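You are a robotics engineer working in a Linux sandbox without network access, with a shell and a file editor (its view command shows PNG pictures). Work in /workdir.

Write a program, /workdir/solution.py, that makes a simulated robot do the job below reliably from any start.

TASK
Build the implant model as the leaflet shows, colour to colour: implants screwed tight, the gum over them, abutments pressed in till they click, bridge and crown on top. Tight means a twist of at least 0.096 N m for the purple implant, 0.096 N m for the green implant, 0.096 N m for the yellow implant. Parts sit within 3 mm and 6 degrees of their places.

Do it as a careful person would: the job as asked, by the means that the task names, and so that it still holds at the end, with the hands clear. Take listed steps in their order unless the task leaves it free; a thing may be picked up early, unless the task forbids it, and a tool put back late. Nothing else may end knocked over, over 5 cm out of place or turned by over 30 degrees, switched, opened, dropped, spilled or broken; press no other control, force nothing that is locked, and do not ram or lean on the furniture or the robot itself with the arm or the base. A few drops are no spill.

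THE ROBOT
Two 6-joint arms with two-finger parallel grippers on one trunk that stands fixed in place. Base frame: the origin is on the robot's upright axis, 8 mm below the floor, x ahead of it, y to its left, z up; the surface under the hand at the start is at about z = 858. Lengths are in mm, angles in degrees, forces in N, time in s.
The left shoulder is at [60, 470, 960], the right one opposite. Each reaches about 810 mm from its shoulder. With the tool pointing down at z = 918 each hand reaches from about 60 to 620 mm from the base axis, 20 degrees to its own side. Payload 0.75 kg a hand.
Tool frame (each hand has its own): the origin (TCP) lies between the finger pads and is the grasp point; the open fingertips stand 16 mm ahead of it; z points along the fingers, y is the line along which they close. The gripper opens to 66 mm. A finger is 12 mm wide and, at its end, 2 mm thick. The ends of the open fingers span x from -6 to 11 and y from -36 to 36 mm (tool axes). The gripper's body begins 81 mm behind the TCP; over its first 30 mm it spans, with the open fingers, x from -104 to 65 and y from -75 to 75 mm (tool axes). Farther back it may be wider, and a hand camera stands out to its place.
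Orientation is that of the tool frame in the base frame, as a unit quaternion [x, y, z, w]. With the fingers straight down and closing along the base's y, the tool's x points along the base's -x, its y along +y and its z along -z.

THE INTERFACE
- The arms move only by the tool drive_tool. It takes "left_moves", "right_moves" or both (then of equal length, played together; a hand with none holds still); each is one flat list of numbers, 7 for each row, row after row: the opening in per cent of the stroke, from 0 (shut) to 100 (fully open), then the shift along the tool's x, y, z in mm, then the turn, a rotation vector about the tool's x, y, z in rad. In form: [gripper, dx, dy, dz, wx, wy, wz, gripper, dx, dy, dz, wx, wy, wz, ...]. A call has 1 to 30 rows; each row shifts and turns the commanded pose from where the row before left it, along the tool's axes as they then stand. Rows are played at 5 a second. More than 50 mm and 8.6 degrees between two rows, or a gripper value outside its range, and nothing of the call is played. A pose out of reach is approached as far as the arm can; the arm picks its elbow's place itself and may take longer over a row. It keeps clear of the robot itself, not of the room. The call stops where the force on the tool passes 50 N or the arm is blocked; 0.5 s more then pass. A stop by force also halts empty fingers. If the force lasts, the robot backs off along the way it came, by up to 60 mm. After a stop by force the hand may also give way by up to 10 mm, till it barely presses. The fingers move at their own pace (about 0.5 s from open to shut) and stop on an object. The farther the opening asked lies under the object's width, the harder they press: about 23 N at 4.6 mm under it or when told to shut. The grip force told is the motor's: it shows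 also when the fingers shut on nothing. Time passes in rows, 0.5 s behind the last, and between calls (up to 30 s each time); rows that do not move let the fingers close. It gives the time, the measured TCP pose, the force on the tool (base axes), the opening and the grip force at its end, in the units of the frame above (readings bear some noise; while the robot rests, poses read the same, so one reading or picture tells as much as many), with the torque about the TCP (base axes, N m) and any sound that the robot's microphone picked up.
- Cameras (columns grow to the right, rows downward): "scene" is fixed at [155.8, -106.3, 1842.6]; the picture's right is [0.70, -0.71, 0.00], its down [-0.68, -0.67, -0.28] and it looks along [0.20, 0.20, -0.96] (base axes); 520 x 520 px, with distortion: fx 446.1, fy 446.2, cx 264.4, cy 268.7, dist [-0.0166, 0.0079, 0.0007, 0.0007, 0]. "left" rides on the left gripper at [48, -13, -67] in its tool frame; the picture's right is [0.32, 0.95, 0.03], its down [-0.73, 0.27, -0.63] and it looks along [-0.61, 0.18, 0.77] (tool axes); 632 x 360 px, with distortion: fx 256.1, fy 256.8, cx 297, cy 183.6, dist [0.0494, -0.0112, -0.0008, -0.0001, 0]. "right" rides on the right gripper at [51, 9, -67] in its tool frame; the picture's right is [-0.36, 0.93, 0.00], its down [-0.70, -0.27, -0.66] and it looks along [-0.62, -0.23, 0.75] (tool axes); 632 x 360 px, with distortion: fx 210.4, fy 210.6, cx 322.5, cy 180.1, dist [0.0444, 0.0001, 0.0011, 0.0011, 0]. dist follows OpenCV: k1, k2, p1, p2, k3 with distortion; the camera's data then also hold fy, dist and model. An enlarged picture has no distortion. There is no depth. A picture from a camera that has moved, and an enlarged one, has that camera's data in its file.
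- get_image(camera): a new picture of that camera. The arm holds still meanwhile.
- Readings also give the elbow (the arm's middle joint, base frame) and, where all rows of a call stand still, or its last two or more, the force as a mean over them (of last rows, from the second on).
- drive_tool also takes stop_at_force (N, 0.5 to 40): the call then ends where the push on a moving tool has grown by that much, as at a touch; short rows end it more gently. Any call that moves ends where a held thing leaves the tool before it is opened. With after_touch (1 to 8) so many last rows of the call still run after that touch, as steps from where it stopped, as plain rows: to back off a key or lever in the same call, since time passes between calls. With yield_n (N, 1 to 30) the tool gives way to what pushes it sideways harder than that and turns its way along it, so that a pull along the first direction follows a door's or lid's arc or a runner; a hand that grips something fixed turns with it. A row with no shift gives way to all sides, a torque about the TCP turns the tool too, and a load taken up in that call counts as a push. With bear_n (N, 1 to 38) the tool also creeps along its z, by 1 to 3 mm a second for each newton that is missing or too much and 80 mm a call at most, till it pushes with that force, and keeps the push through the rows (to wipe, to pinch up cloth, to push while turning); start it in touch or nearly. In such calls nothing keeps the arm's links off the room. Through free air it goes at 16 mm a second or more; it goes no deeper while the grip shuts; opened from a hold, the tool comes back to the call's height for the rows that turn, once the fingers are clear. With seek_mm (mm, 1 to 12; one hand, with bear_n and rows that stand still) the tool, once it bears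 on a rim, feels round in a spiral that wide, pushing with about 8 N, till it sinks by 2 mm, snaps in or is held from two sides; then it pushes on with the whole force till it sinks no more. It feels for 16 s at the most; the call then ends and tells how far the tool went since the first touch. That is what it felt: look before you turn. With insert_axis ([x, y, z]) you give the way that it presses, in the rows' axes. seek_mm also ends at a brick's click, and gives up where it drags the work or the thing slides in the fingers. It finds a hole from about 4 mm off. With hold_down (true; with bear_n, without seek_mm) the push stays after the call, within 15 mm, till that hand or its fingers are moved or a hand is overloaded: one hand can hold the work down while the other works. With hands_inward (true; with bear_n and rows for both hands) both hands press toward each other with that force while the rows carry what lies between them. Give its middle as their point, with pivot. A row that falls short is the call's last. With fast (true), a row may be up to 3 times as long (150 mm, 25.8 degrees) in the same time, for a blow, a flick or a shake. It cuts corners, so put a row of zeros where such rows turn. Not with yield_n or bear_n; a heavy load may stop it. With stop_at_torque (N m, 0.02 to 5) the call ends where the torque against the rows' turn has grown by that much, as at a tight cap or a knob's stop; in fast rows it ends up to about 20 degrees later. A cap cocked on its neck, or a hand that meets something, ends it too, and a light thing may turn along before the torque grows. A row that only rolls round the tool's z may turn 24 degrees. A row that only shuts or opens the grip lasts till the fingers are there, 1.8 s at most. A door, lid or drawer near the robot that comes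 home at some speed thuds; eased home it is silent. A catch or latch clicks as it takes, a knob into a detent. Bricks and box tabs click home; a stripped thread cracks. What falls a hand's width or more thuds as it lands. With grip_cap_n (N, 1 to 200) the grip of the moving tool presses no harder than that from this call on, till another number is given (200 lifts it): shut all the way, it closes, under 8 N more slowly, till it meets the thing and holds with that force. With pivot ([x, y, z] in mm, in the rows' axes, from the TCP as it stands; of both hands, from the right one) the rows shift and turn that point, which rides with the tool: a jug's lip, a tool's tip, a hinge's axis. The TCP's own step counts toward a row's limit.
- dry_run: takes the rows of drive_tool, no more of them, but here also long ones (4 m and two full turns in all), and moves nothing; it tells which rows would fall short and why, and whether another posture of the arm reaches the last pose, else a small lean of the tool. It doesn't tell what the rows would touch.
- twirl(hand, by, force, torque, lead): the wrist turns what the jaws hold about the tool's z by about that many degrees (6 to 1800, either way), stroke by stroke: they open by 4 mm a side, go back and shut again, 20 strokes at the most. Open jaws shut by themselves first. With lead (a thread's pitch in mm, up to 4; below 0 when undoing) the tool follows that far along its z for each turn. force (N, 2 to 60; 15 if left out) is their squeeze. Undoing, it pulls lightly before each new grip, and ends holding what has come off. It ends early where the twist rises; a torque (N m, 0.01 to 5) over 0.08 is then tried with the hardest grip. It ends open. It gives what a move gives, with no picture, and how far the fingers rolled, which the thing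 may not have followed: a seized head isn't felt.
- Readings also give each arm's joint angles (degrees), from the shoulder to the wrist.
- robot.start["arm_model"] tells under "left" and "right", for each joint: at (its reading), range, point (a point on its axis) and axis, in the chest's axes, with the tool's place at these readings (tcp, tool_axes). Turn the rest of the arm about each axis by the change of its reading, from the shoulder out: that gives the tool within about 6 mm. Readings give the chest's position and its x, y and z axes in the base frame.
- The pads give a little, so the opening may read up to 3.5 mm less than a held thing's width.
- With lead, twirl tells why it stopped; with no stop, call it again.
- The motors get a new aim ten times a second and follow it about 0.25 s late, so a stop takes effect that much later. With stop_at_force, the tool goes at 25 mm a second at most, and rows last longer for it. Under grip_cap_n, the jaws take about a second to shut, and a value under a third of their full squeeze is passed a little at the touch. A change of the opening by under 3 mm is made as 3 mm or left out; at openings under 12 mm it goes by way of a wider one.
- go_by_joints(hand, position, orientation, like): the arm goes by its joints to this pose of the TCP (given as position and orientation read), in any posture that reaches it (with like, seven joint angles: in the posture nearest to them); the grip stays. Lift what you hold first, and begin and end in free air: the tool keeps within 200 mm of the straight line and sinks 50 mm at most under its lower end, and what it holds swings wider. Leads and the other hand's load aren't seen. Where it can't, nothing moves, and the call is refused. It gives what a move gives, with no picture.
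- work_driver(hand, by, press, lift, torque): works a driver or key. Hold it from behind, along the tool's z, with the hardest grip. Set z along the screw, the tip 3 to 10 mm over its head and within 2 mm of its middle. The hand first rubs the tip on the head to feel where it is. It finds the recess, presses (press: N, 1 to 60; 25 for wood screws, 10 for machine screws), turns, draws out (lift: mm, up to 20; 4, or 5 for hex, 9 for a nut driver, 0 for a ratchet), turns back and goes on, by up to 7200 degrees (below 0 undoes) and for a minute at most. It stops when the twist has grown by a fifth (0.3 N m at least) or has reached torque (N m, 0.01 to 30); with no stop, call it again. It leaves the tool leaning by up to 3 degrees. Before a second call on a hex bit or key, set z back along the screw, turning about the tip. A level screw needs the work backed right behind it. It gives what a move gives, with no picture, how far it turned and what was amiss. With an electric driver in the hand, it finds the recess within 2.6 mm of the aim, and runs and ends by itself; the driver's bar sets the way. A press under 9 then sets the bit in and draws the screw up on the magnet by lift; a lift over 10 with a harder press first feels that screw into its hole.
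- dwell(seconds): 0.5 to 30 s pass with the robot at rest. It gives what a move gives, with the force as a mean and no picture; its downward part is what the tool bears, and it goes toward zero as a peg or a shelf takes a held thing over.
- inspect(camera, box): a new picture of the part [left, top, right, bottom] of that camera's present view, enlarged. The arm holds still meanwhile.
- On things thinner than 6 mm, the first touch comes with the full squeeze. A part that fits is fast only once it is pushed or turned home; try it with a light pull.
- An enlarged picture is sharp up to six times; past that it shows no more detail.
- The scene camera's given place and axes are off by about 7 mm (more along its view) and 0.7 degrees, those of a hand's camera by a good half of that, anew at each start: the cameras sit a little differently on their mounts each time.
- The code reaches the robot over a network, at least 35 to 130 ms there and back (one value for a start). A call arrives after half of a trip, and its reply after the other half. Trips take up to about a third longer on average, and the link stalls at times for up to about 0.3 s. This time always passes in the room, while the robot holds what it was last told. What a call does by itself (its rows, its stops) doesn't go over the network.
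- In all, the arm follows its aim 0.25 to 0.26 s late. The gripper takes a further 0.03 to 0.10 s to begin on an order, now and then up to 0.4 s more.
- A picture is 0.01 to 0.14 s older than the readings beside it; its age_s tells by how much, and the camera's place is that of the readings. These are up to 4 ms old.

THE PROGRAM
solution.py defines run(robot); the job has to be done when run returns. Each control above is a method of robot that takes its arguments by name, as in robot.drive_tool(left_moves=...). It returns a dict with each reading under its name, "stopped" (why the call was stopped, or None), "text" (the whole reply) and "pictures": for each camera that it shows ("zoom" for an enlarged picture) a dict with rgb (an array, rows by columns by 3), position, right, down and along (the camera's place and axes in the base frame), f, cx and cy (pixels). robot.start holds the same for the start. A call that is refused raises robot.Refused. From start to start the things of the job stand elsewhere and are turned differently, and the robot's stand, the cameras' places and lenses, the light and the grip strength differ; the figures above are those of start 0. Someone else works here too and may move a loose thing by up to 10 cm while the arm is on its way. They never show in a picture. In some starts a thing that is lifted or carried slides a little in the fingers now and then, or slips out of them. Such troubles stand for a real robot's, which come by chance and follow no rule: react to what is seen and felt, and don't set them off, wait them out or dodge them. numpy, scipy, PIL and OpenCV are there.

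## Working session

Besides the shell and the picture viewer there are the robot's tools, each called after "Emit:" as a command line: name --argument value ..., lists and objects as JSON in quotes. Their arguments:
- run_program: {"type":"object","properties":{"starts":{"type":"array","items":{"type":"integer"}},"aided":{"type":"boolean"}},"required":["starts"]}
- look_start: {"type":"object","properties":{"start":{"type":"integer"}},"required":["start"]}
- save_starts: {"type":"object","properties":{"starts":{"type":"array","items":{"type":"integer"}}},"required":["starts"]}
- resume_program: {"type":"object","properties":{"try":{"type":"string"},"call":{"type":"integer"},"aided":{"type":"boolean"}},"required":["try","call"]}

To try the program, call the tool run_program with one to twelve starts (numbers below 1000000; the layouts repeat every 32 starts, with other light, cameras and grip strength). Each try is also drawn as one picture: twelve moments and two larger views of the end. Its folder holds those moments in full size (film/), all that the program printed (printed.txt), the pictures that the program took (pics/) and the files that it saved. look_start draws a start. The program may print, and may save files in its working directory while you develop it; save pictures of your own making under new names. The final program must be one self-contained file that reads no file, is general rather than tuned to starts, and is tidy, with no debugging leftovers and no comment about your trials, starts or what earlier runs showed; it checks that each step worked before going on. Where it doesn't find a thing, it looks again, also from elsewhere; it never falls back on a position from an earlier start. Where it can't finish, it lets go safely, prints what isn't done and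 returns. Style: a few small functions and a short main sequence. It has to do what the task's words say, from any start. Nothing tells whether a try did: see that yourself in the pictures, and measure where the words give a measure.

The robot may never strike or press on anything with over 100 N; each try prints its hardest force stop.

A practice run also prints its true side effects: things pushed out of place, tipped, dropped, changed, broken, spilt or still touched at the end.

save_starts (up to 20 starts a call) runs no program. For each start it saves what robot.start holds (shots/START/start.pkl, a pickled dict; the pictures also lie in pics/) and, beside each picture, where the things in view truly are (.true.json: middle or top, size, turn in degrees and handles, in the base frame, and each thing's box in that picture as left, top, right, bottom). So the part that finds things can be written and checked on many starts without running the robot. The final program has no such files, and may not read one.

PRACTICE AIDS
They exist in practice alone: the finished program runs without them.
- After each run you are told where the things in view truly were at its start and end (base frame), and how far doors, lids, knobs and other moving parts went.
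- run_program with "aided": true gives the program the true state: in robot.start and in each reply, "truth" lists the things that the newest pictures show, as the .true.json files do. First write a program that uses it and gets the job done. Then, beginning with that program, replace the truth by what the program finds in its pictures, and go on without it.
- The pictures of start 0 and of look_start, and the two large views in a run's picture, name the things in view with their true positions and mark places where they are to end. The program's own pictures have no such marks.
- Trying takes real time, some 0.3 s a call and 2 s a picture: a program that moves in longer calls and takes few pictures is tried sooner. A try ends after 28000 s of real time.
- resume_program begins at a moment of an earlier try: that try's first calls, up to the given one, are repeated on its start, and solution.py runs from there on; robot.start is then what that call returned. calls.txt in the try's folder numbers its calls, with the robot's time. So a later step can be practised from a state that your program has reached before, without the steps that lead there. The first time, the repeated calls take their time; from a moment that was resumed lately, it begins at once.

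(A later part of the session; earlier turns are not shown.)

View /workdir/tmp/m.png

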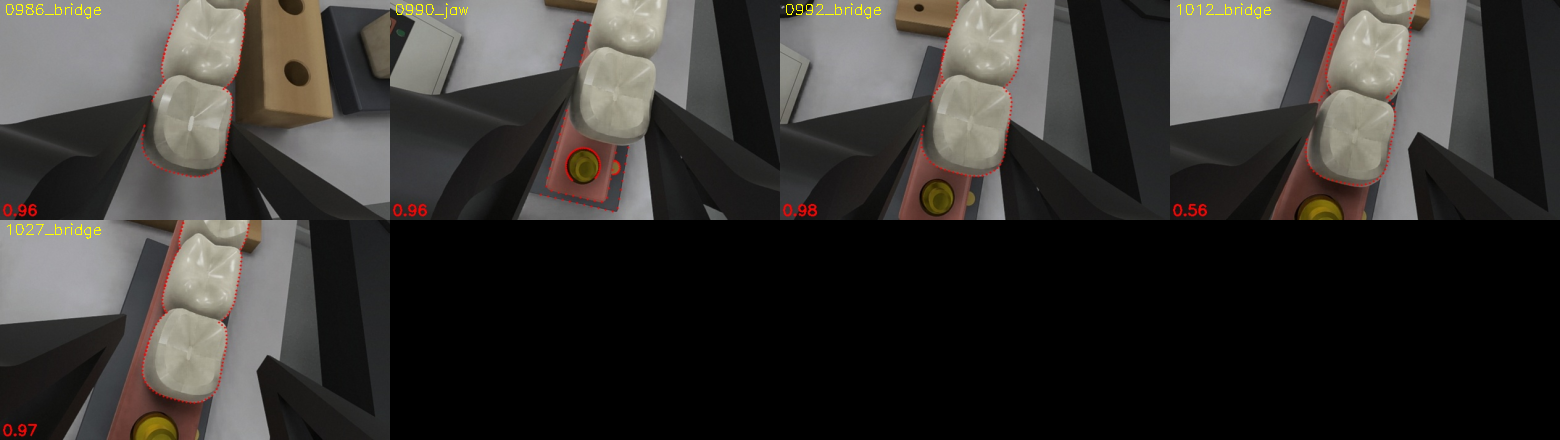

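```bash
cd /workdir && ls && wc -l src/* && cat build.py
```

```text
build.py
dev
exp
mont.py
o.sh
pics
runs
s.sh
shots
solution.py
src
start0
sub.py
tmp
tools_montage.py
   70 src/10_geometry.py
   76 src/20_shapes.py
  258 src/30_vision.py
  131 src/40_things.py
  244 src/50_arm.py
  333 src/60_bench.py
  209 src/70_plan.py
  166 src/80_handle.py
  253 src/90_task.py
 1740 total
import glob,sys
src=''.join(open(f).read() for f in sorted(glob.glob('/workdir/src/*.py'))).rstrip()+'\n'
open('/workdir/dev/core.py','w').write(src)
if sys.argv[1:]==['final']: open('/workdir/solution.py','w').write(src)
elif sys.argv[1:]: open('/workdir/solution.py','w').write(src+open('/workdir/dev/hooks.py').read()+open('/workdir/exp/%s.py'%sys.argv[1]).read())
compile(src,'core','exec')
import dis,builtins,types
def names(c):
    for i in dis.get_instructions(c): yield i.opname,i.argval
    for k in c.co_consts:
        if isinstance(k,types.CodeType): yield from names(k)
N=[(o,a) for o,a in names(compile(open('/workdir/solution.py').read(),'s','exec')) if isinstance(a,str)]
und={a for o,a in N if o in('LOAD_GLOBAL','LOAD_NAME')}-{a for o,a in N if o in('STORE_NAME','STORE_GLOBAL')}-set(dir(builtins))
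if und: print('UNDEFINED',und)
```

```bash
cd /workdir && cat src/10_geometry.py src/20_shapes.py src/40_things.py src/50_arm.py
```

```text
"""Builds the dental implant model: implants, gum, abutments, bridge and crown."""
import collections
import contextlib
import functools
import itertools

import cv2
import numpy as np
from scipy.optimize import least_squares
from scipy.spatial import ConvexHull
from scipy.spatial.transform import Rotation

# ---------------------------------------------------------------- geometry

X, Y, Z = np.eye(3)
inv = np.linalg.inv
norm = np.linalg.norm


def unit(v):
    return v / max(norm(v), 1e-9)


def turn(axis, degrees=1.0):
    return Rotation.from_rotvec(np.multiply.outer(np.radians(degrees), axis)).as_matrix()


def pose(rotation=np.eye(3), position=(0, 0, 0)):
    out = np.zeros(np.shape(rotation)[:-2] + (4, 4))
    out[..., :3, :3], out[..., :3, 3], out[..., 3, 3] = rotation, position, 1
    return out


def apply(frame, points):
    return np.asarray(points) @ frame[:3, :3].T + frame[:3, 3]


def shifted(frame, by):
    return pose(position=by) @ frame


def gap(a, b):
    """Shift (mm) and rotation vector (degrees) that lead from pose a to pose b."""
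    spin = Rotation.from_matrix(b[:3, :3] @ a[:3, :3].T).as_rotvec(degrees=True)
    return np.r_[b[:3, 3] - a[:3, 3], spin]


def apart(a, b):
    """How unlike poses are: millimetres and degrees count about the same."""
    return norm((a - b)[..., :3, :] * [40, 40, 40, 1], axis=(-2, -1))


def moved(frame, step):
    return pose(turn(step[3:]) @ frame[:3, :3], frame[:3, 3] + step[:3])


def angle(a, b):
    return np.degrees(np.arccos(np.clip(unit(a) @ unit(b), -1, 1)))


def heading(v):
    return np.degrees(np.arctan2(v[1], v[0]))


def swing(a, b):
    """The smallest rotation that takes direction a to direction b."""
    axis = np.cross(a, b)
    return turn(unit(axis) if norm(axis) > 1e-9 else unit(np.cross(a, [.6, .8, 0])), angle(a, b))


# ---------------------------------------------------------------- shapes

AMPLE = 25.0


class Piece:
    """A convex solid, or a level patch (sign -1: a hole), of one colour."""

    def __init__(self, corners, colour=None, sign=1):
        self.corners, self.colour, self.sign = np.asarray(corners, float), colour, sign
        self.solid = np.ptp(self.corners[:, 2]) > 1e-6
        self.half = np.ptp(self.corners, axis=0) / 2
        self.middle = self.corners.min(0) + self.half
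        self.radius = norm(self.corners - self.middle, axis=1).max()
        if self.solid:
            self.planes = np.unique(ConvexHull(self.corners).equations.round(4), axis=0)

    def faces(self, eye):
        return self.solid or unit(eye - self.middle)[2] > .12

    def room(self, points, radii):
        """The gaps between balls and the solid; wide ones are given roughly."""
        gaps = norm(np.maximum(abs(points - self.middle) - self.half, 0), axis=1) - radii
        near = np.flatnonzero(gaps < AMPLE)
        for some in np.array_split(near, len(near) // 4000 + 1):
            exact = (points[some] @ self.planes[:, :3].T + self.planes[:, 3]).max(axis=1)
            gaps[some] = np.where(exact > 0, np.maximum(exact - radii[some], gaps[some]), exact - radii[some])
        return gaps

    def crossed(self, eye, points, beyond):
        """Whether the sight lines from the eye, up to `beyond` mm past the points, go through the solid."""
        out = np.zeros(len(points), bool)
        length = norm(points - eye, axis=1)
        rays = (points - eye) / length[:, None]
        near = norm(self.middle - eye) ** 2 - (rays @ (self.middle - eye)) ** 2 < self.radius ** 2
        if self.solid and near.any():
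            rate = rays[near] @ self.planes[:, :3].T + 1e-12
            at = -(self.planes[:, :3] @ eye + self.planes[:, 3]) / rate
            enter, leave = np.where(rate < 0, at, 0).max(1), np.where(rate > 0, at, 1e6).min(1)
            out[near] = (0 < enter) & (enter < np.minimum(leave, (length + beyond)[near]))
        return out


class Shape:
    def __init__(self, model, scale=1.0):
        self.pieces = pieces = [Piece(np.multiply(corners, scale), *rest) for corners, *rest in model]
        self.corners = np.vstack([p.corners for p in pieces])
        self.index = np.split(np.arange(len(self.corners)), np.cumsum([len(p.corners) for p in pieces])[:-1])
        self.half = np.ptp(self.corners, axis=0) / 2
        self.middle = self.corners.min(0) + self.half
        self.radius = norm(self.corners - self.middle, axis=1).max()

    def between(self, pairs):
        a, b = self.corners[pairs[:, 0].astype(int)], self.corners[pairs[:, 1].astype(int)]
        return a + (b - a) * pairs[:, 2:3]

    def room(self, place, points, radii):
        points, gaps = apply(inv(place), points), np.full(len(points), AMPLE)
        near = (abs(points - self.middle) - self.half).max(1) - radii < AMPLE
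        if near.any():
            gaps[near] = np.min([p.room(points[near], radii[near]) for p in self.pieces if p.solid], axis=0)
        return np.minimum(gaps, AMPLE)


def lathe(profile, x=0.0, y=0.0, sides=40):
    a = np.linspace(0, 2 * np.pi, sides, endpoint=False)
    return np.vstack([np.c_[x + r * np.cos(a), y + r * np.sin(a), np.full(sides, z)] for r, z in profile])


def block(half_x, half_y, low, high, bevel=0.0):
    half = np.array([half_x, half_y, (high - low) / 2])
    signs = np.array(list(itertools.product((-1, 1), repeat=3)))
    ways = [unit(np.array(v, float)) for v in itertools.product((0, 1), repeat=3) if any(v)] if bevel else [Z]
    return np.vstack([signs * (half - bevel + bevel * way) for way in ways]) + Z * (low + high) / 2


# ---------------------------------------------------------------- the things (mm at full size; the size is measured)

COLOURS = ("yellow", "purple", "green")
HOLE_X = {"yellow": -63, "purple": -21, "green": 63}
JAW_TOP, HEAD_HEIGHT, SHANK_LENGTH, PIN_LENGTH = 57, 14, 30, 9


def jaw_model():
    yield block(86, 23.8, 12, JAW_TOP, 5), "bone"
    yield block(105, 50, 0, 17, 2.1), "dark"
    for colour, bore in zip(COLOURS, (8.8, 9.95, 10.95)):
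        yield lathe([(14.4, JAW_TOP)], HOLE_X[colour]), colour
        yield lathe([(bore, JAW_TOP)], HOLE_X[colour]), colour, -1
        yield lathe([(7.07, 17.1)], HOLE_X[colour], -37), colour


def implant_model(colour, threaded):
    ridge = 7 + COLOURS.index(colour)
    root = ridge - (1.3 if threaded else .5)
    yield lathe([(12, 30), (12, 43), (11, 44)]), colour
    yield lathe([(ridge - 3.3, 0), (root, 2.4 if threaded else 3.4), (root, 31)], sides=24), colour
    for z in range(4, 30, 4) if threaded else ():
        yield lathe([(root, z - 2), (ridge, z), (root, z + 2)], sides=24), colour


def abutment_model(colour):
    pin = 4.4 + .75 * COLOURS.index(colour)
    yield lathe([(pin - 1.2, 0), (pin, 1.2), (pin, 10)]), colour
    yield lathe([(11, 9), (11, 12)]), colour
    yield lathe([(7, 11), (7, 28), (5, 30)]), colour


def gum_model():
    yield block(86, 24, 0, 15, 4.3), "pink"
    for x in HOLE_X.values():
        yield lathe([(13, 15)], x), "lit pink", -1


def tooth(rings, squareness, cusps, x=0):
    """Two halves with the groove between them. Each ring: height, half length, half width and waviness."""
    for side in (0, 180):
        a = np.radians(np.linspace(-99, 99, 23) + side + 90 * (cusps == 2))
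        r = (abs(np.cos(a)) ** squareness + abs(np.sin(a)) ** squareness) ** (-1 / squareness)
        yield np.vstack([np.c_[x + half_x * r * np.cos(a), half_y * r * np.sin(a), z - wave * np.cos(cusps * a)]
                         for z, half_x, half_y, wave in rings]), "ivory"


def crown_model():
    yield from tooth([(0, 12.5, 13.1, 0), (5, 16.1, 18.4, 0), (12, 17.5, 18.4, 0), (19, 18.3, 18.1, 0),
                      (25.5, 18.2, 17.2, 1.1), (30.3, 16.5, 14.9, 2.8)], 2.6, 2)


def bridge_model():
    for x in (-42, 0, 42):
        yield from tooth([(0, 17, 16.6, 0), (5, 19.1, 18.9, 0), (12, 20.3, 18.9, 0), (19, 21.3, 18.5, 0),
                          (24.5, 20.4, 17.3, 1.5), (28.1, 16.7, 14.6, 4.6)], 3.2, 4, x)


def leaflet_model():
    yield [(x, y + d, z) for x in (-203, 203) for y, z in ((-93, 1), (51, 256)) for d in (0, .5)], "paper"
    yield [(x, y, z) for x in (-200, 200) for y, z in ((-88, 0), (53, 250), (94, 0))], None


def lamp_model():
    yield lathe([(35.5, 0), (35.5, 6), (16, 16)], sides=24), "dark"
    yield lathe([(14, 10), (14, 60), (19, 75), (14, 100)], sides=12), "dark"
    yield np.vstack([lathe([(24, 60)], sides=12), lathe([(50, 500)], 30, sides=12)]), None


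def fence_model():
    """What may stand round the jaw, in its frame, as long as nothing else has been looked at."""
    yield block(900, 300, 0, 60) + 170 * Y, None
    yield [(x, y, z) for x in (-900, 900) for y, z in ((105, 0), (250, 260), (600, 0))], None
    yield block(900, 200, 0, 600) + 390 * Y, None


class Thing:
    """attitudes, odd: the rotations in which it mostly rests, and those in which it may also be found."""

    def __init__(self, name, colour, attitudes, *models, odd=()):
        self.name, self.kind, self.colour, self.attitudes, self.odd = name, name.split()[-1], colour, attitudes, odd
        self.round = self.kind in ("implant", "abutment")
        self.models, self.place, self.level = [list(m) for m in models], None, None
        self.favourite, self.missed = np.eye(4), []
        self.resize(.96)

    def resize(self, scale):
        self.scale, self.shapes = scale, [Shape(model, scale) for model in self.models]
        self.shape = self.shapes[0]

    def corners(self):
        return apply(self.place, self.shape.corners)

    def middle(self):
        return apply(self.place, self.shape.middle)

    def lowest(self, place):
        return apply(place, self.shape.corners)[:, 2].min()

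    def resting(self, rotation, over, level):
        """Its pose with that rotation, its middle over a point and its lowest point on a level."""
        spot = np.asarray(over[:2]) - (rotation @ self.shape.middle)[:2]
        return pose(rotation, [*spot, level - (self.shape.corners @ rotation[2]).min()])

    def fit(self, start, view, slack, reach, axes=np.eye(3)):
        place, score = fit(self.shape, start, view, slack, reach, axes)
        return fit(self.shapes[1], place, view, slack, 1.2, axes) if self.shapes[1:] else (place, score)


def attitudes(tilt, step, span=360):
    return [turn(Z, yaw) @ turn(Y, tilt) for yaw in range(0, span, step)]


def make_things():
    ends = attitudes(0, 360) + attitudes(180, 360) + attitudes(45, 45) + attitudes(140, 45)
    sides = [yaw @ turn(X, roll) for yaw in attitudes(0, 15) for roll in (90, 120, 180)]
    things = [Thing("jaw", "bone", attitudes(0, 180), jaw_model()),
              Thing("leaflet", "paper", [], leaflet_model()),
              Thing("gum", "pink", attitudes(0, 180), gum_model()),
              Thing("bridge", "ivory", attitudes(0, 15, 180), bridge_model(), odd=sides),
              Thing("crown", "ivory", attitudes(0, 30, 180), crown_model(), odd=sides + attitudes(90, 30))]
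    for name, height in (("tall stand", 36), ("low stand", 20)):
        things.append(Thing(name, "wood", [np.eye(3), turn(X, 90)], [(block(84, 24, 0, height, 2), "wood")]))
    things += [Thing(f"{which} lamp", "dark", [np.eye(3)], lamp_model()) for which in ("first", "second")]
    for k, colour in enumerate(COLOURS):
        models = implant_model(colour, False), implant_model(colour, True)
        things.append(Thing(f"{colour} implant", colour, attitudes(79 + 2 * k, 20), *models, odd=ends))
        things.append(Thing(f"{colour} abutment", colour, attitudes(103, 20), abutment_model(colour), odd=ends))
    return {thing.name: thing for thing in things}


# ---------------------------------------------------------------- the arms

ELBOW, FOREARM, HAND = np.array([59.55, 0, 300]), 300, 199.7
LINKS = [(0 * X, Z), (0 * X, Y), (ELBOW, Y), (0 * X, X), (FOREARM * X, Y), (HAND * X, X)]
LOWEST, HIGHEST = np.array([-130, -70, 31, -166, 14, -168]), np.array([130, 66, 161, 166, 119, 168])
LEEWAY, SWEEP = np.array([1, 1, 2, 1, 1, 1]), np.array([3, 2, 2, 1, 1.5, .4])
STIFFNESS = np.array([43, 265, 227, 78, 37, 10.4]) * 1000 * np.radians(1) ** 2
MOST_SLACK = np.array([.2, .8, .7, .6, .6, .3])
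WIDEST, PADS = 66.0, np.array([3.3, 0, 10])
SOUNDS = {"snap": 1, "click": 1, "pop": -1}


def beads(start, end, count, crowding=1.0):
    """A row of balls (x, y, z, radius)."""
    return np.add(start, np.outer(np.linspace(0, 1, count) ** crowding, np.subtract(end, start)))


FINGER = np.vstack([beads((tip, .5, 15.2, .8), (root, 12, -40, 9.5), 11, 1.5)
                    for tip, root in ((-.5, -12), (4, 0), (8.5, 13))]
                   + [beads((-14, 11, z, 12), (20, 11, z, 12), 3) for z in (-54, -68)])
BODY = np.vstack([beads((4, -62, -91, 24), (4, 62, -91, 24), 7), beads((-20, 0, -100, 24), (30, 0, -88, 22), 3),
                  beads((60, -16, -83, 20), (60, 16, -83, 20), 3), beads((-6, 0, -120, 34), (0, 0, -205, 38), 4)]
                 + [beads((-94, y, -114, 20), (-45, y, -128, 20), 3) for y in (-11, 11)])


def hand_balls(opening):
    finger = FINGER + [0, opening / 2, 0, 0]
    return np.vstack([finger, finger * [1, -1, 1, 1], BODY])


@functools.lru_cache(None)
def hand_shape(opening):
    """The fingers and the gripper's body, a little larger than they are."""
    tip = [(x, y, 16.5) for x in (-1.5, 9.7) for y in (-.7, 2)]
    waist = [(x, y, -14) for x in (-12.5, 16) for y in (1.8, 16)]
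    root = [(x, y, z) for x, z in ((-26, -54), (24, -40), (24, -54)) for y in (2, 24)]
    fingers = [(np.add(corners, opening / 2 * Y) * [1, side, 1],) for side in (-1, 1)
               for corners in (tip + waist, waist + root)]
    return Shape(fingers + [(block(20, 76, -105, -60),), (block(36, 30, -235, -100),),
                            (block(40, 23, -142, -97) - 72 * X,), (block(20, 25, -98, -76) + 50 * X,)])


def fingertips(opening):
    corners = [(x, y, 16) for x in (-.7, 8.9) for y in (-.35, 1.25)]
    corners += [(-11.2, 2.55, -14), (15, 2.55, -14), (-11.2, 8.65, -14), (15, 14.65, -14)]
    return Shape([(np.add(corners, opening / 2 * Y) * [1, side, 1], "dark") for side in (-1, 1)])


FOREARM_SHAPE = Shape([(block(180, 32, -30, 30) + 150 * X,)])
SUBSETS = np.array(list(itertools.product((0, 1), repeat=6))[1:])


class Arm:
    """joints and tool are true values: the motors' readings with the calibrated offsets."""

    def __init__(self, robot, name):
        self.robot, self.name, side = robot, name, 1 if name == "right" else -1
        self.signs, self.shoulder = np.array([side, 1, 1, side, 1, side]), np.array([60, -470 * side, 960])
        self.parked = np.array([85 * side, -12, 100, 0, 92, 0])
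        self.offsets, self.slack, self.opening = np.zeros(6), np.zeros((3, 6)), WIDEST
        self.held, self.grasp, self.source, self.clicks = None, None, None, 0
        self.note(robot.start)
        self.aim = self.joints
        self.camera = Camera(robot, name, self)

    def frames(self, joints):
        frame, out = pose(position=self.shoulder), []
        for (link, axis), degrees in zip(LINKS, np.transpose(joints - np.array([0, 0, 90, 0, 0, 0]))):
            frame = frame @ pose(turn(axis, degrees), link)
            out.append(frame)
        return out

    def tool_at(self, joints):
        return self.frames(joints)[-1] @ pose(turn(Y, 90))

    def solve(self, tool):
        """The joints for one tool pose or many; out of reach, the elbow comes out straight."""
        x, y, z = np.transpose(tool[..., :3, 3] - HAND * tool[..., :3, 2] - self.shoulder)
        upper, crook = norm(ELBOW), np.arctan2(ELBOW[0], ELBOW[2])
        bend = np.arccos(np.clip((x * x + y * y + z * z - upper ** 2 - FOREARM ** 2) / (2 * upper * FOREARM), -1, 1))
        lean = np.arctan2(np.hypot(x, y), z) - np.arctan2(FOREARM * np.sin(bend), upper + FOREARM * np.cos(bend))
        arm = np.degrees([np.arctan2(y, x), lean - crook, bend + crook])
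        m = turn(Y, 90 - arm[1] - arm[2]) @ turn(Z, -arm[0]) @ tool[..., :3, :3] @ turn(Y, -90)
        wrist = np.degrees([np.arctan2(m[..., 1, 0], -m[..., 2, 0]), np.arccos(np.clip(m[..., 0, 0], -1, 1)),
                            np.arctan2(m[..., 0, 1], m[..., 0, 2])])
        return np.transpose(np.concatenate([arm, wrist]))

    def jacobian(self, joints, point):
        """How a point that rides with the tool shifts (mm), and the tool turns, for a degree of each joint."""
        frames = self.frames(joints)
        axes = np.array([frame[:3, :3] @ axis for frame, (_, axis) in zip(frames, LINKS)])
        return np.c_[np.radians(np.cross(axes, [point - frame[:3, 3] for frame in frames])), axes].T

    def balls(self, joints, opening, load=None):
        """Balls that fill the forearm, the hand and a load (points in the tool frame), for many postures."""
        frames = self.frames(joints)
        hand = hand_balls(opening) if load is None else np.vstack([hand_balls(opening), np.c_[load, 0 * load[:, 0]]])
        forearm = beads((60, 0, 0, 36), (260, 0, 0, 36), 6)
        points = [balls[:, :3] @ frame[:, :3, :3].swapaxes(1, 2) + frame[:, None, :3, 3]
                  for balls, frame in ((hand, frames[5] @ pose(turn(Y, 90))), (forearm, frames[2]))]
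        return np.concatenate(points, axis=1), np.r_[hand[:, 3], forearm[:, 3]]

    def load(self):
        return apply(self.grasp, self.held.shape.corners[::5]) if self.held else None

    def bodies(self):
        return [(hand_shape(round(self.width)), self.tool), (FOREARM_SHAPE, self.frames(self.joints)[2])]

    def note(self, reply):
        """Takes in a reply; the joint and the pose readings are merged, as both are rounded."""
        read = np.delete(reply[f"{self.name}_joint angles"], 2) * self.signs
        told = pose(Rotation.from_quat(reply[f"{self.name}_orientation"]).as_matrix(), reply[f"{self.name}_position"])
        trust = np.repeat([.2, .4], 3)
        slopes = self.jacobian(read, told[:3, 3]) * trust[:, None]
        read += np.linalg.solve(slopes.T @ slopes + np.eye(6), slopes.T @ (gap(self.tool_at(read), told) * trust))
        self.reply, self.joints, self.width = reply, read + self.offsets, reply[f"{self.name}_gripper_width"]
        self.tool = self.tool_at(self.joints)
        if self.held:
            self.held.place = self.tool @ self.grasp
            if self.width < 4 or "left the tool" in reply["text"]:
                self.held.place, self.held = None, None

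    def bears(self):
        """Whether the hand presses down on something by more than the joints' friction can account for."""
        return self.reply[f"{self.name}_contact_force"][2] > 17

    def lag(self, joints, ways):
        """How far the aim must lie from the joints to move each one up (1) or down (-1), or to hold it (0)."""
        lean, forearm = np.radians([joints[1] + 11, joints[1] + joints[2]])
        load = 5.9 * np.sin(lean) + 3.4 * np.sin(forearm)
        sag, friction = np.array([0, -.3 - .17 * load, -.25, 0, -.05, 0]), [.14, .6 + .09 * load, .55, .22, .3, .13]
        return sag + ways * friction + self.slack[ways + 1, range(6)] - self.offsets

    def play(self, aims, **options):
        """Sends the motors through these aims, one row each; tells whether they got through."""
        for first in range(0, len(aims), 30):
            tools = self.tool_at(np.array([self.aim, *aims[first:first + 30]]))
            steps = inv(tools[:-1]) @ tools[1:]
            rows = np.c_[np.full(len(steps), 100 * self.opening / WIDEST), steps[:, :3, 3],
                         Rotation.from_matrix(steps[:, :3, :3]).as_rotvec()]
            self.note(self.robot.drive_tool(**{f"{self.name}_moves": rows.ravel().tolist()}, **options))
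            self.aim = aims[first:first + 30][-1]
            self.clicks += sum(self.reply["text"].count(sound) * worth for sound, worth in SOUNDS.items())
            if self.reply["stopped"]:
                self.jump(self.joints)
                return False
        return True

    def jump(self, joints):
        """Aims the motors at a posture outright, whatever their aim was."""
        aim, self.aim = joints + self.lag(joints, np.zeros(6, int)), self.joints - self.offsets
        tool = self.tool_at(aim)
        with contextlib.suppress(self.robot.Refused):
            self.note(self.robot.go_by_joints(hand=self.name, position=tool[:3, 3].tolist(),
                                              orientation=Rotation.from_matrix(tool[:3, :3]).as_quat().tolist(),
                                              like=np.insert(aim * self.signs, 2, 0).tolist()))
            self.aim = aim

    def ease(self):
        """Takes off the push, by aiming the motors at where they are."""
        self.play(np.linspace(self.aim, self.joints + self.lag(self.joints, np.zeros(6, int)), 7)[1:])

    def follow(self, path, pace=1.0, newtons=0):
        """Eases through these postures, the aim leading each joint by its lag, pressing down with that force."""
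        path = np.array([self.joints, *np.clip(path, LOWEST - 4 * LEEWAY, HIGHEST + 4 * LEEWAY)])
        tools = self.tool_at(fine := subdivide(path))
        turns = Rotation.from_matrix((inv(tools[:-1]) @ tools[1:])[:, :3, :3]).magnitude()
        cost = np.max([norm(np.diff(tools[:, :3, 3], axis=0), axis=1) / 50, np.degrees(turns) / 14,
                       abs(np.diff(fine, axis=0)).max(1) / 16], axis=0) / pace + 1e-6
        share = np.linspace(0, 1, int(1.5 * cost.sum()) + 4)[1:]
        at = np.interp((3 - 2 * share) * share ** 2 * cost.sum(), np.r_[0, cost.cumsum()], range(len(fine)))
        stops = np.transpose([np.interp(at, range(len(fine)), joint) for joint in fine.T])
        ways, aims, passed = np.zeros(6, int), [], path[0]
        for stop in stops:
            moves = abs(stop - passed) > .15
            ways, passed = np.where(moves, np.sign(stop - passed), ways).astype(int), np.where(moves, stop, passed)
            aims.append(stop + self.lag(stop, ways) + self.give(stop, newtons, self.tool[:3, 3]))
        return self.play(aims, fast=True)

    def rise(self, height):
        """Lifts the tool, in a straight line if that is within reach."""
        path = np.array([self.solve(shifted(self.tool, step * Z)) for step in np.linspace(0, height, 5)[1:]])
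        return self.follow(path, .3) if joint_margin(path).min() > -4 else self.dip(-height, .3)

    def nudge(self, step):
        """A small move of some joints, from which their lag is learnt."""
        ways, goal = np.sign(step).astype(int), self.joints + step
        if abs(step).max() > 2.5 or joint_margin(goal) < -4:
            self.follow([goal], .3)
            return
        aim = goal + self.lag(goal, ways)
        self.play([self.aim + (aim - self.aim) * share for share in (.6, .9, 1)])
        gone = self.joints - goal + step
        for way in (-1, 1):
            miss = aim - self.joints - self.lag(self.joints, np.full(6, way))
            stuck = (ways == way) & (gone * way < np.minimum(.3 * abs(step), .06))
            told = (ways == way) | (gone * way > .12)
            self.slack[way + 1] += np.clip(.5 * miss * told + .07 * way * stuck, -.3, .3)
        self.slack = np.clip(self.slack, -MOST_SLACK, MOST_SLACK)
        self.slack[1] = (self.slack[0] + self.slack[2]) / 2

    def settle(self, goal, tolerance, point=(0, 0, 0), tries=14):
        """Brings a point of the tool frame, and the tool's turn, within the tolerance (mm, degrees) of a pose.

        Each joint moves in small jerks, so only those are moved that are worth their jerk."""
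        goal, point = goal @ pose(position=point), pose(position=point)
        self.slack *= .8
        for k in range(tries):
            error = gap(self.tool @ point, goal) / tolerance
            if norm(error) < 1 + k / tries or self.bears():
                break
            slopes = self.jacobian(self.joints, goal[:3, 3]) / np.array(tolerance)[:, None] * SUBSETS[:, None]
            steps = np.linalg.solve(slopes.swapaxes(1, 2) @ slopes + .02 * np.eye(6), (error @ slopes)[..., None])
            rest, jerks = norm(error - (slopes @ steps)[..., 0], axis=1), .09 * norm(slopes, axis=(1, 2))
            self.nudge(steps[np.hypot(rest, jerks).argmin(), :, 0])

    def dipped(self, joints, depth):
        """The posture in which the shoulder alone has lowered the tool by that much."""
        return joints + np.eye(6)[1] * np.degrees(depth / norm((self.tool_at(joints)[:3, 3] - self.shoulder)[:2]))

    def dip(self, depth, pace=.12):
        return self.follow([self.dipped(self.joints, depth)], pace)

    def give(self, joints, newtons, point):
        """How far beyond each joint must be aimed to press down at a point with that force."""
        return -newtons * self.jacobian(joints, point)[2] / STIFFNESS if newtons else 0

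    def push(self, newtons, point):
        self.play([self.aim + self.give(self.joints, newtons, point)] * 3)

    def grip(self, opening):
        self.opening = min(opening, WIDEST)
        return self.play([self.aim] * 2)


def subdivide(path, step=2.0):
    return np.vstack([path[:1]] + [np.linspace(a, b, int(abs(b - a).max() / step) + 2)[1:]
                                   for a, b in zip(path[:-1], path[1:])])


def joint_margin(joints):
    return np.min(np.minimum(joints - LOWEST, HIGHEST - joints) / LEEWAY, axis=-1)
```

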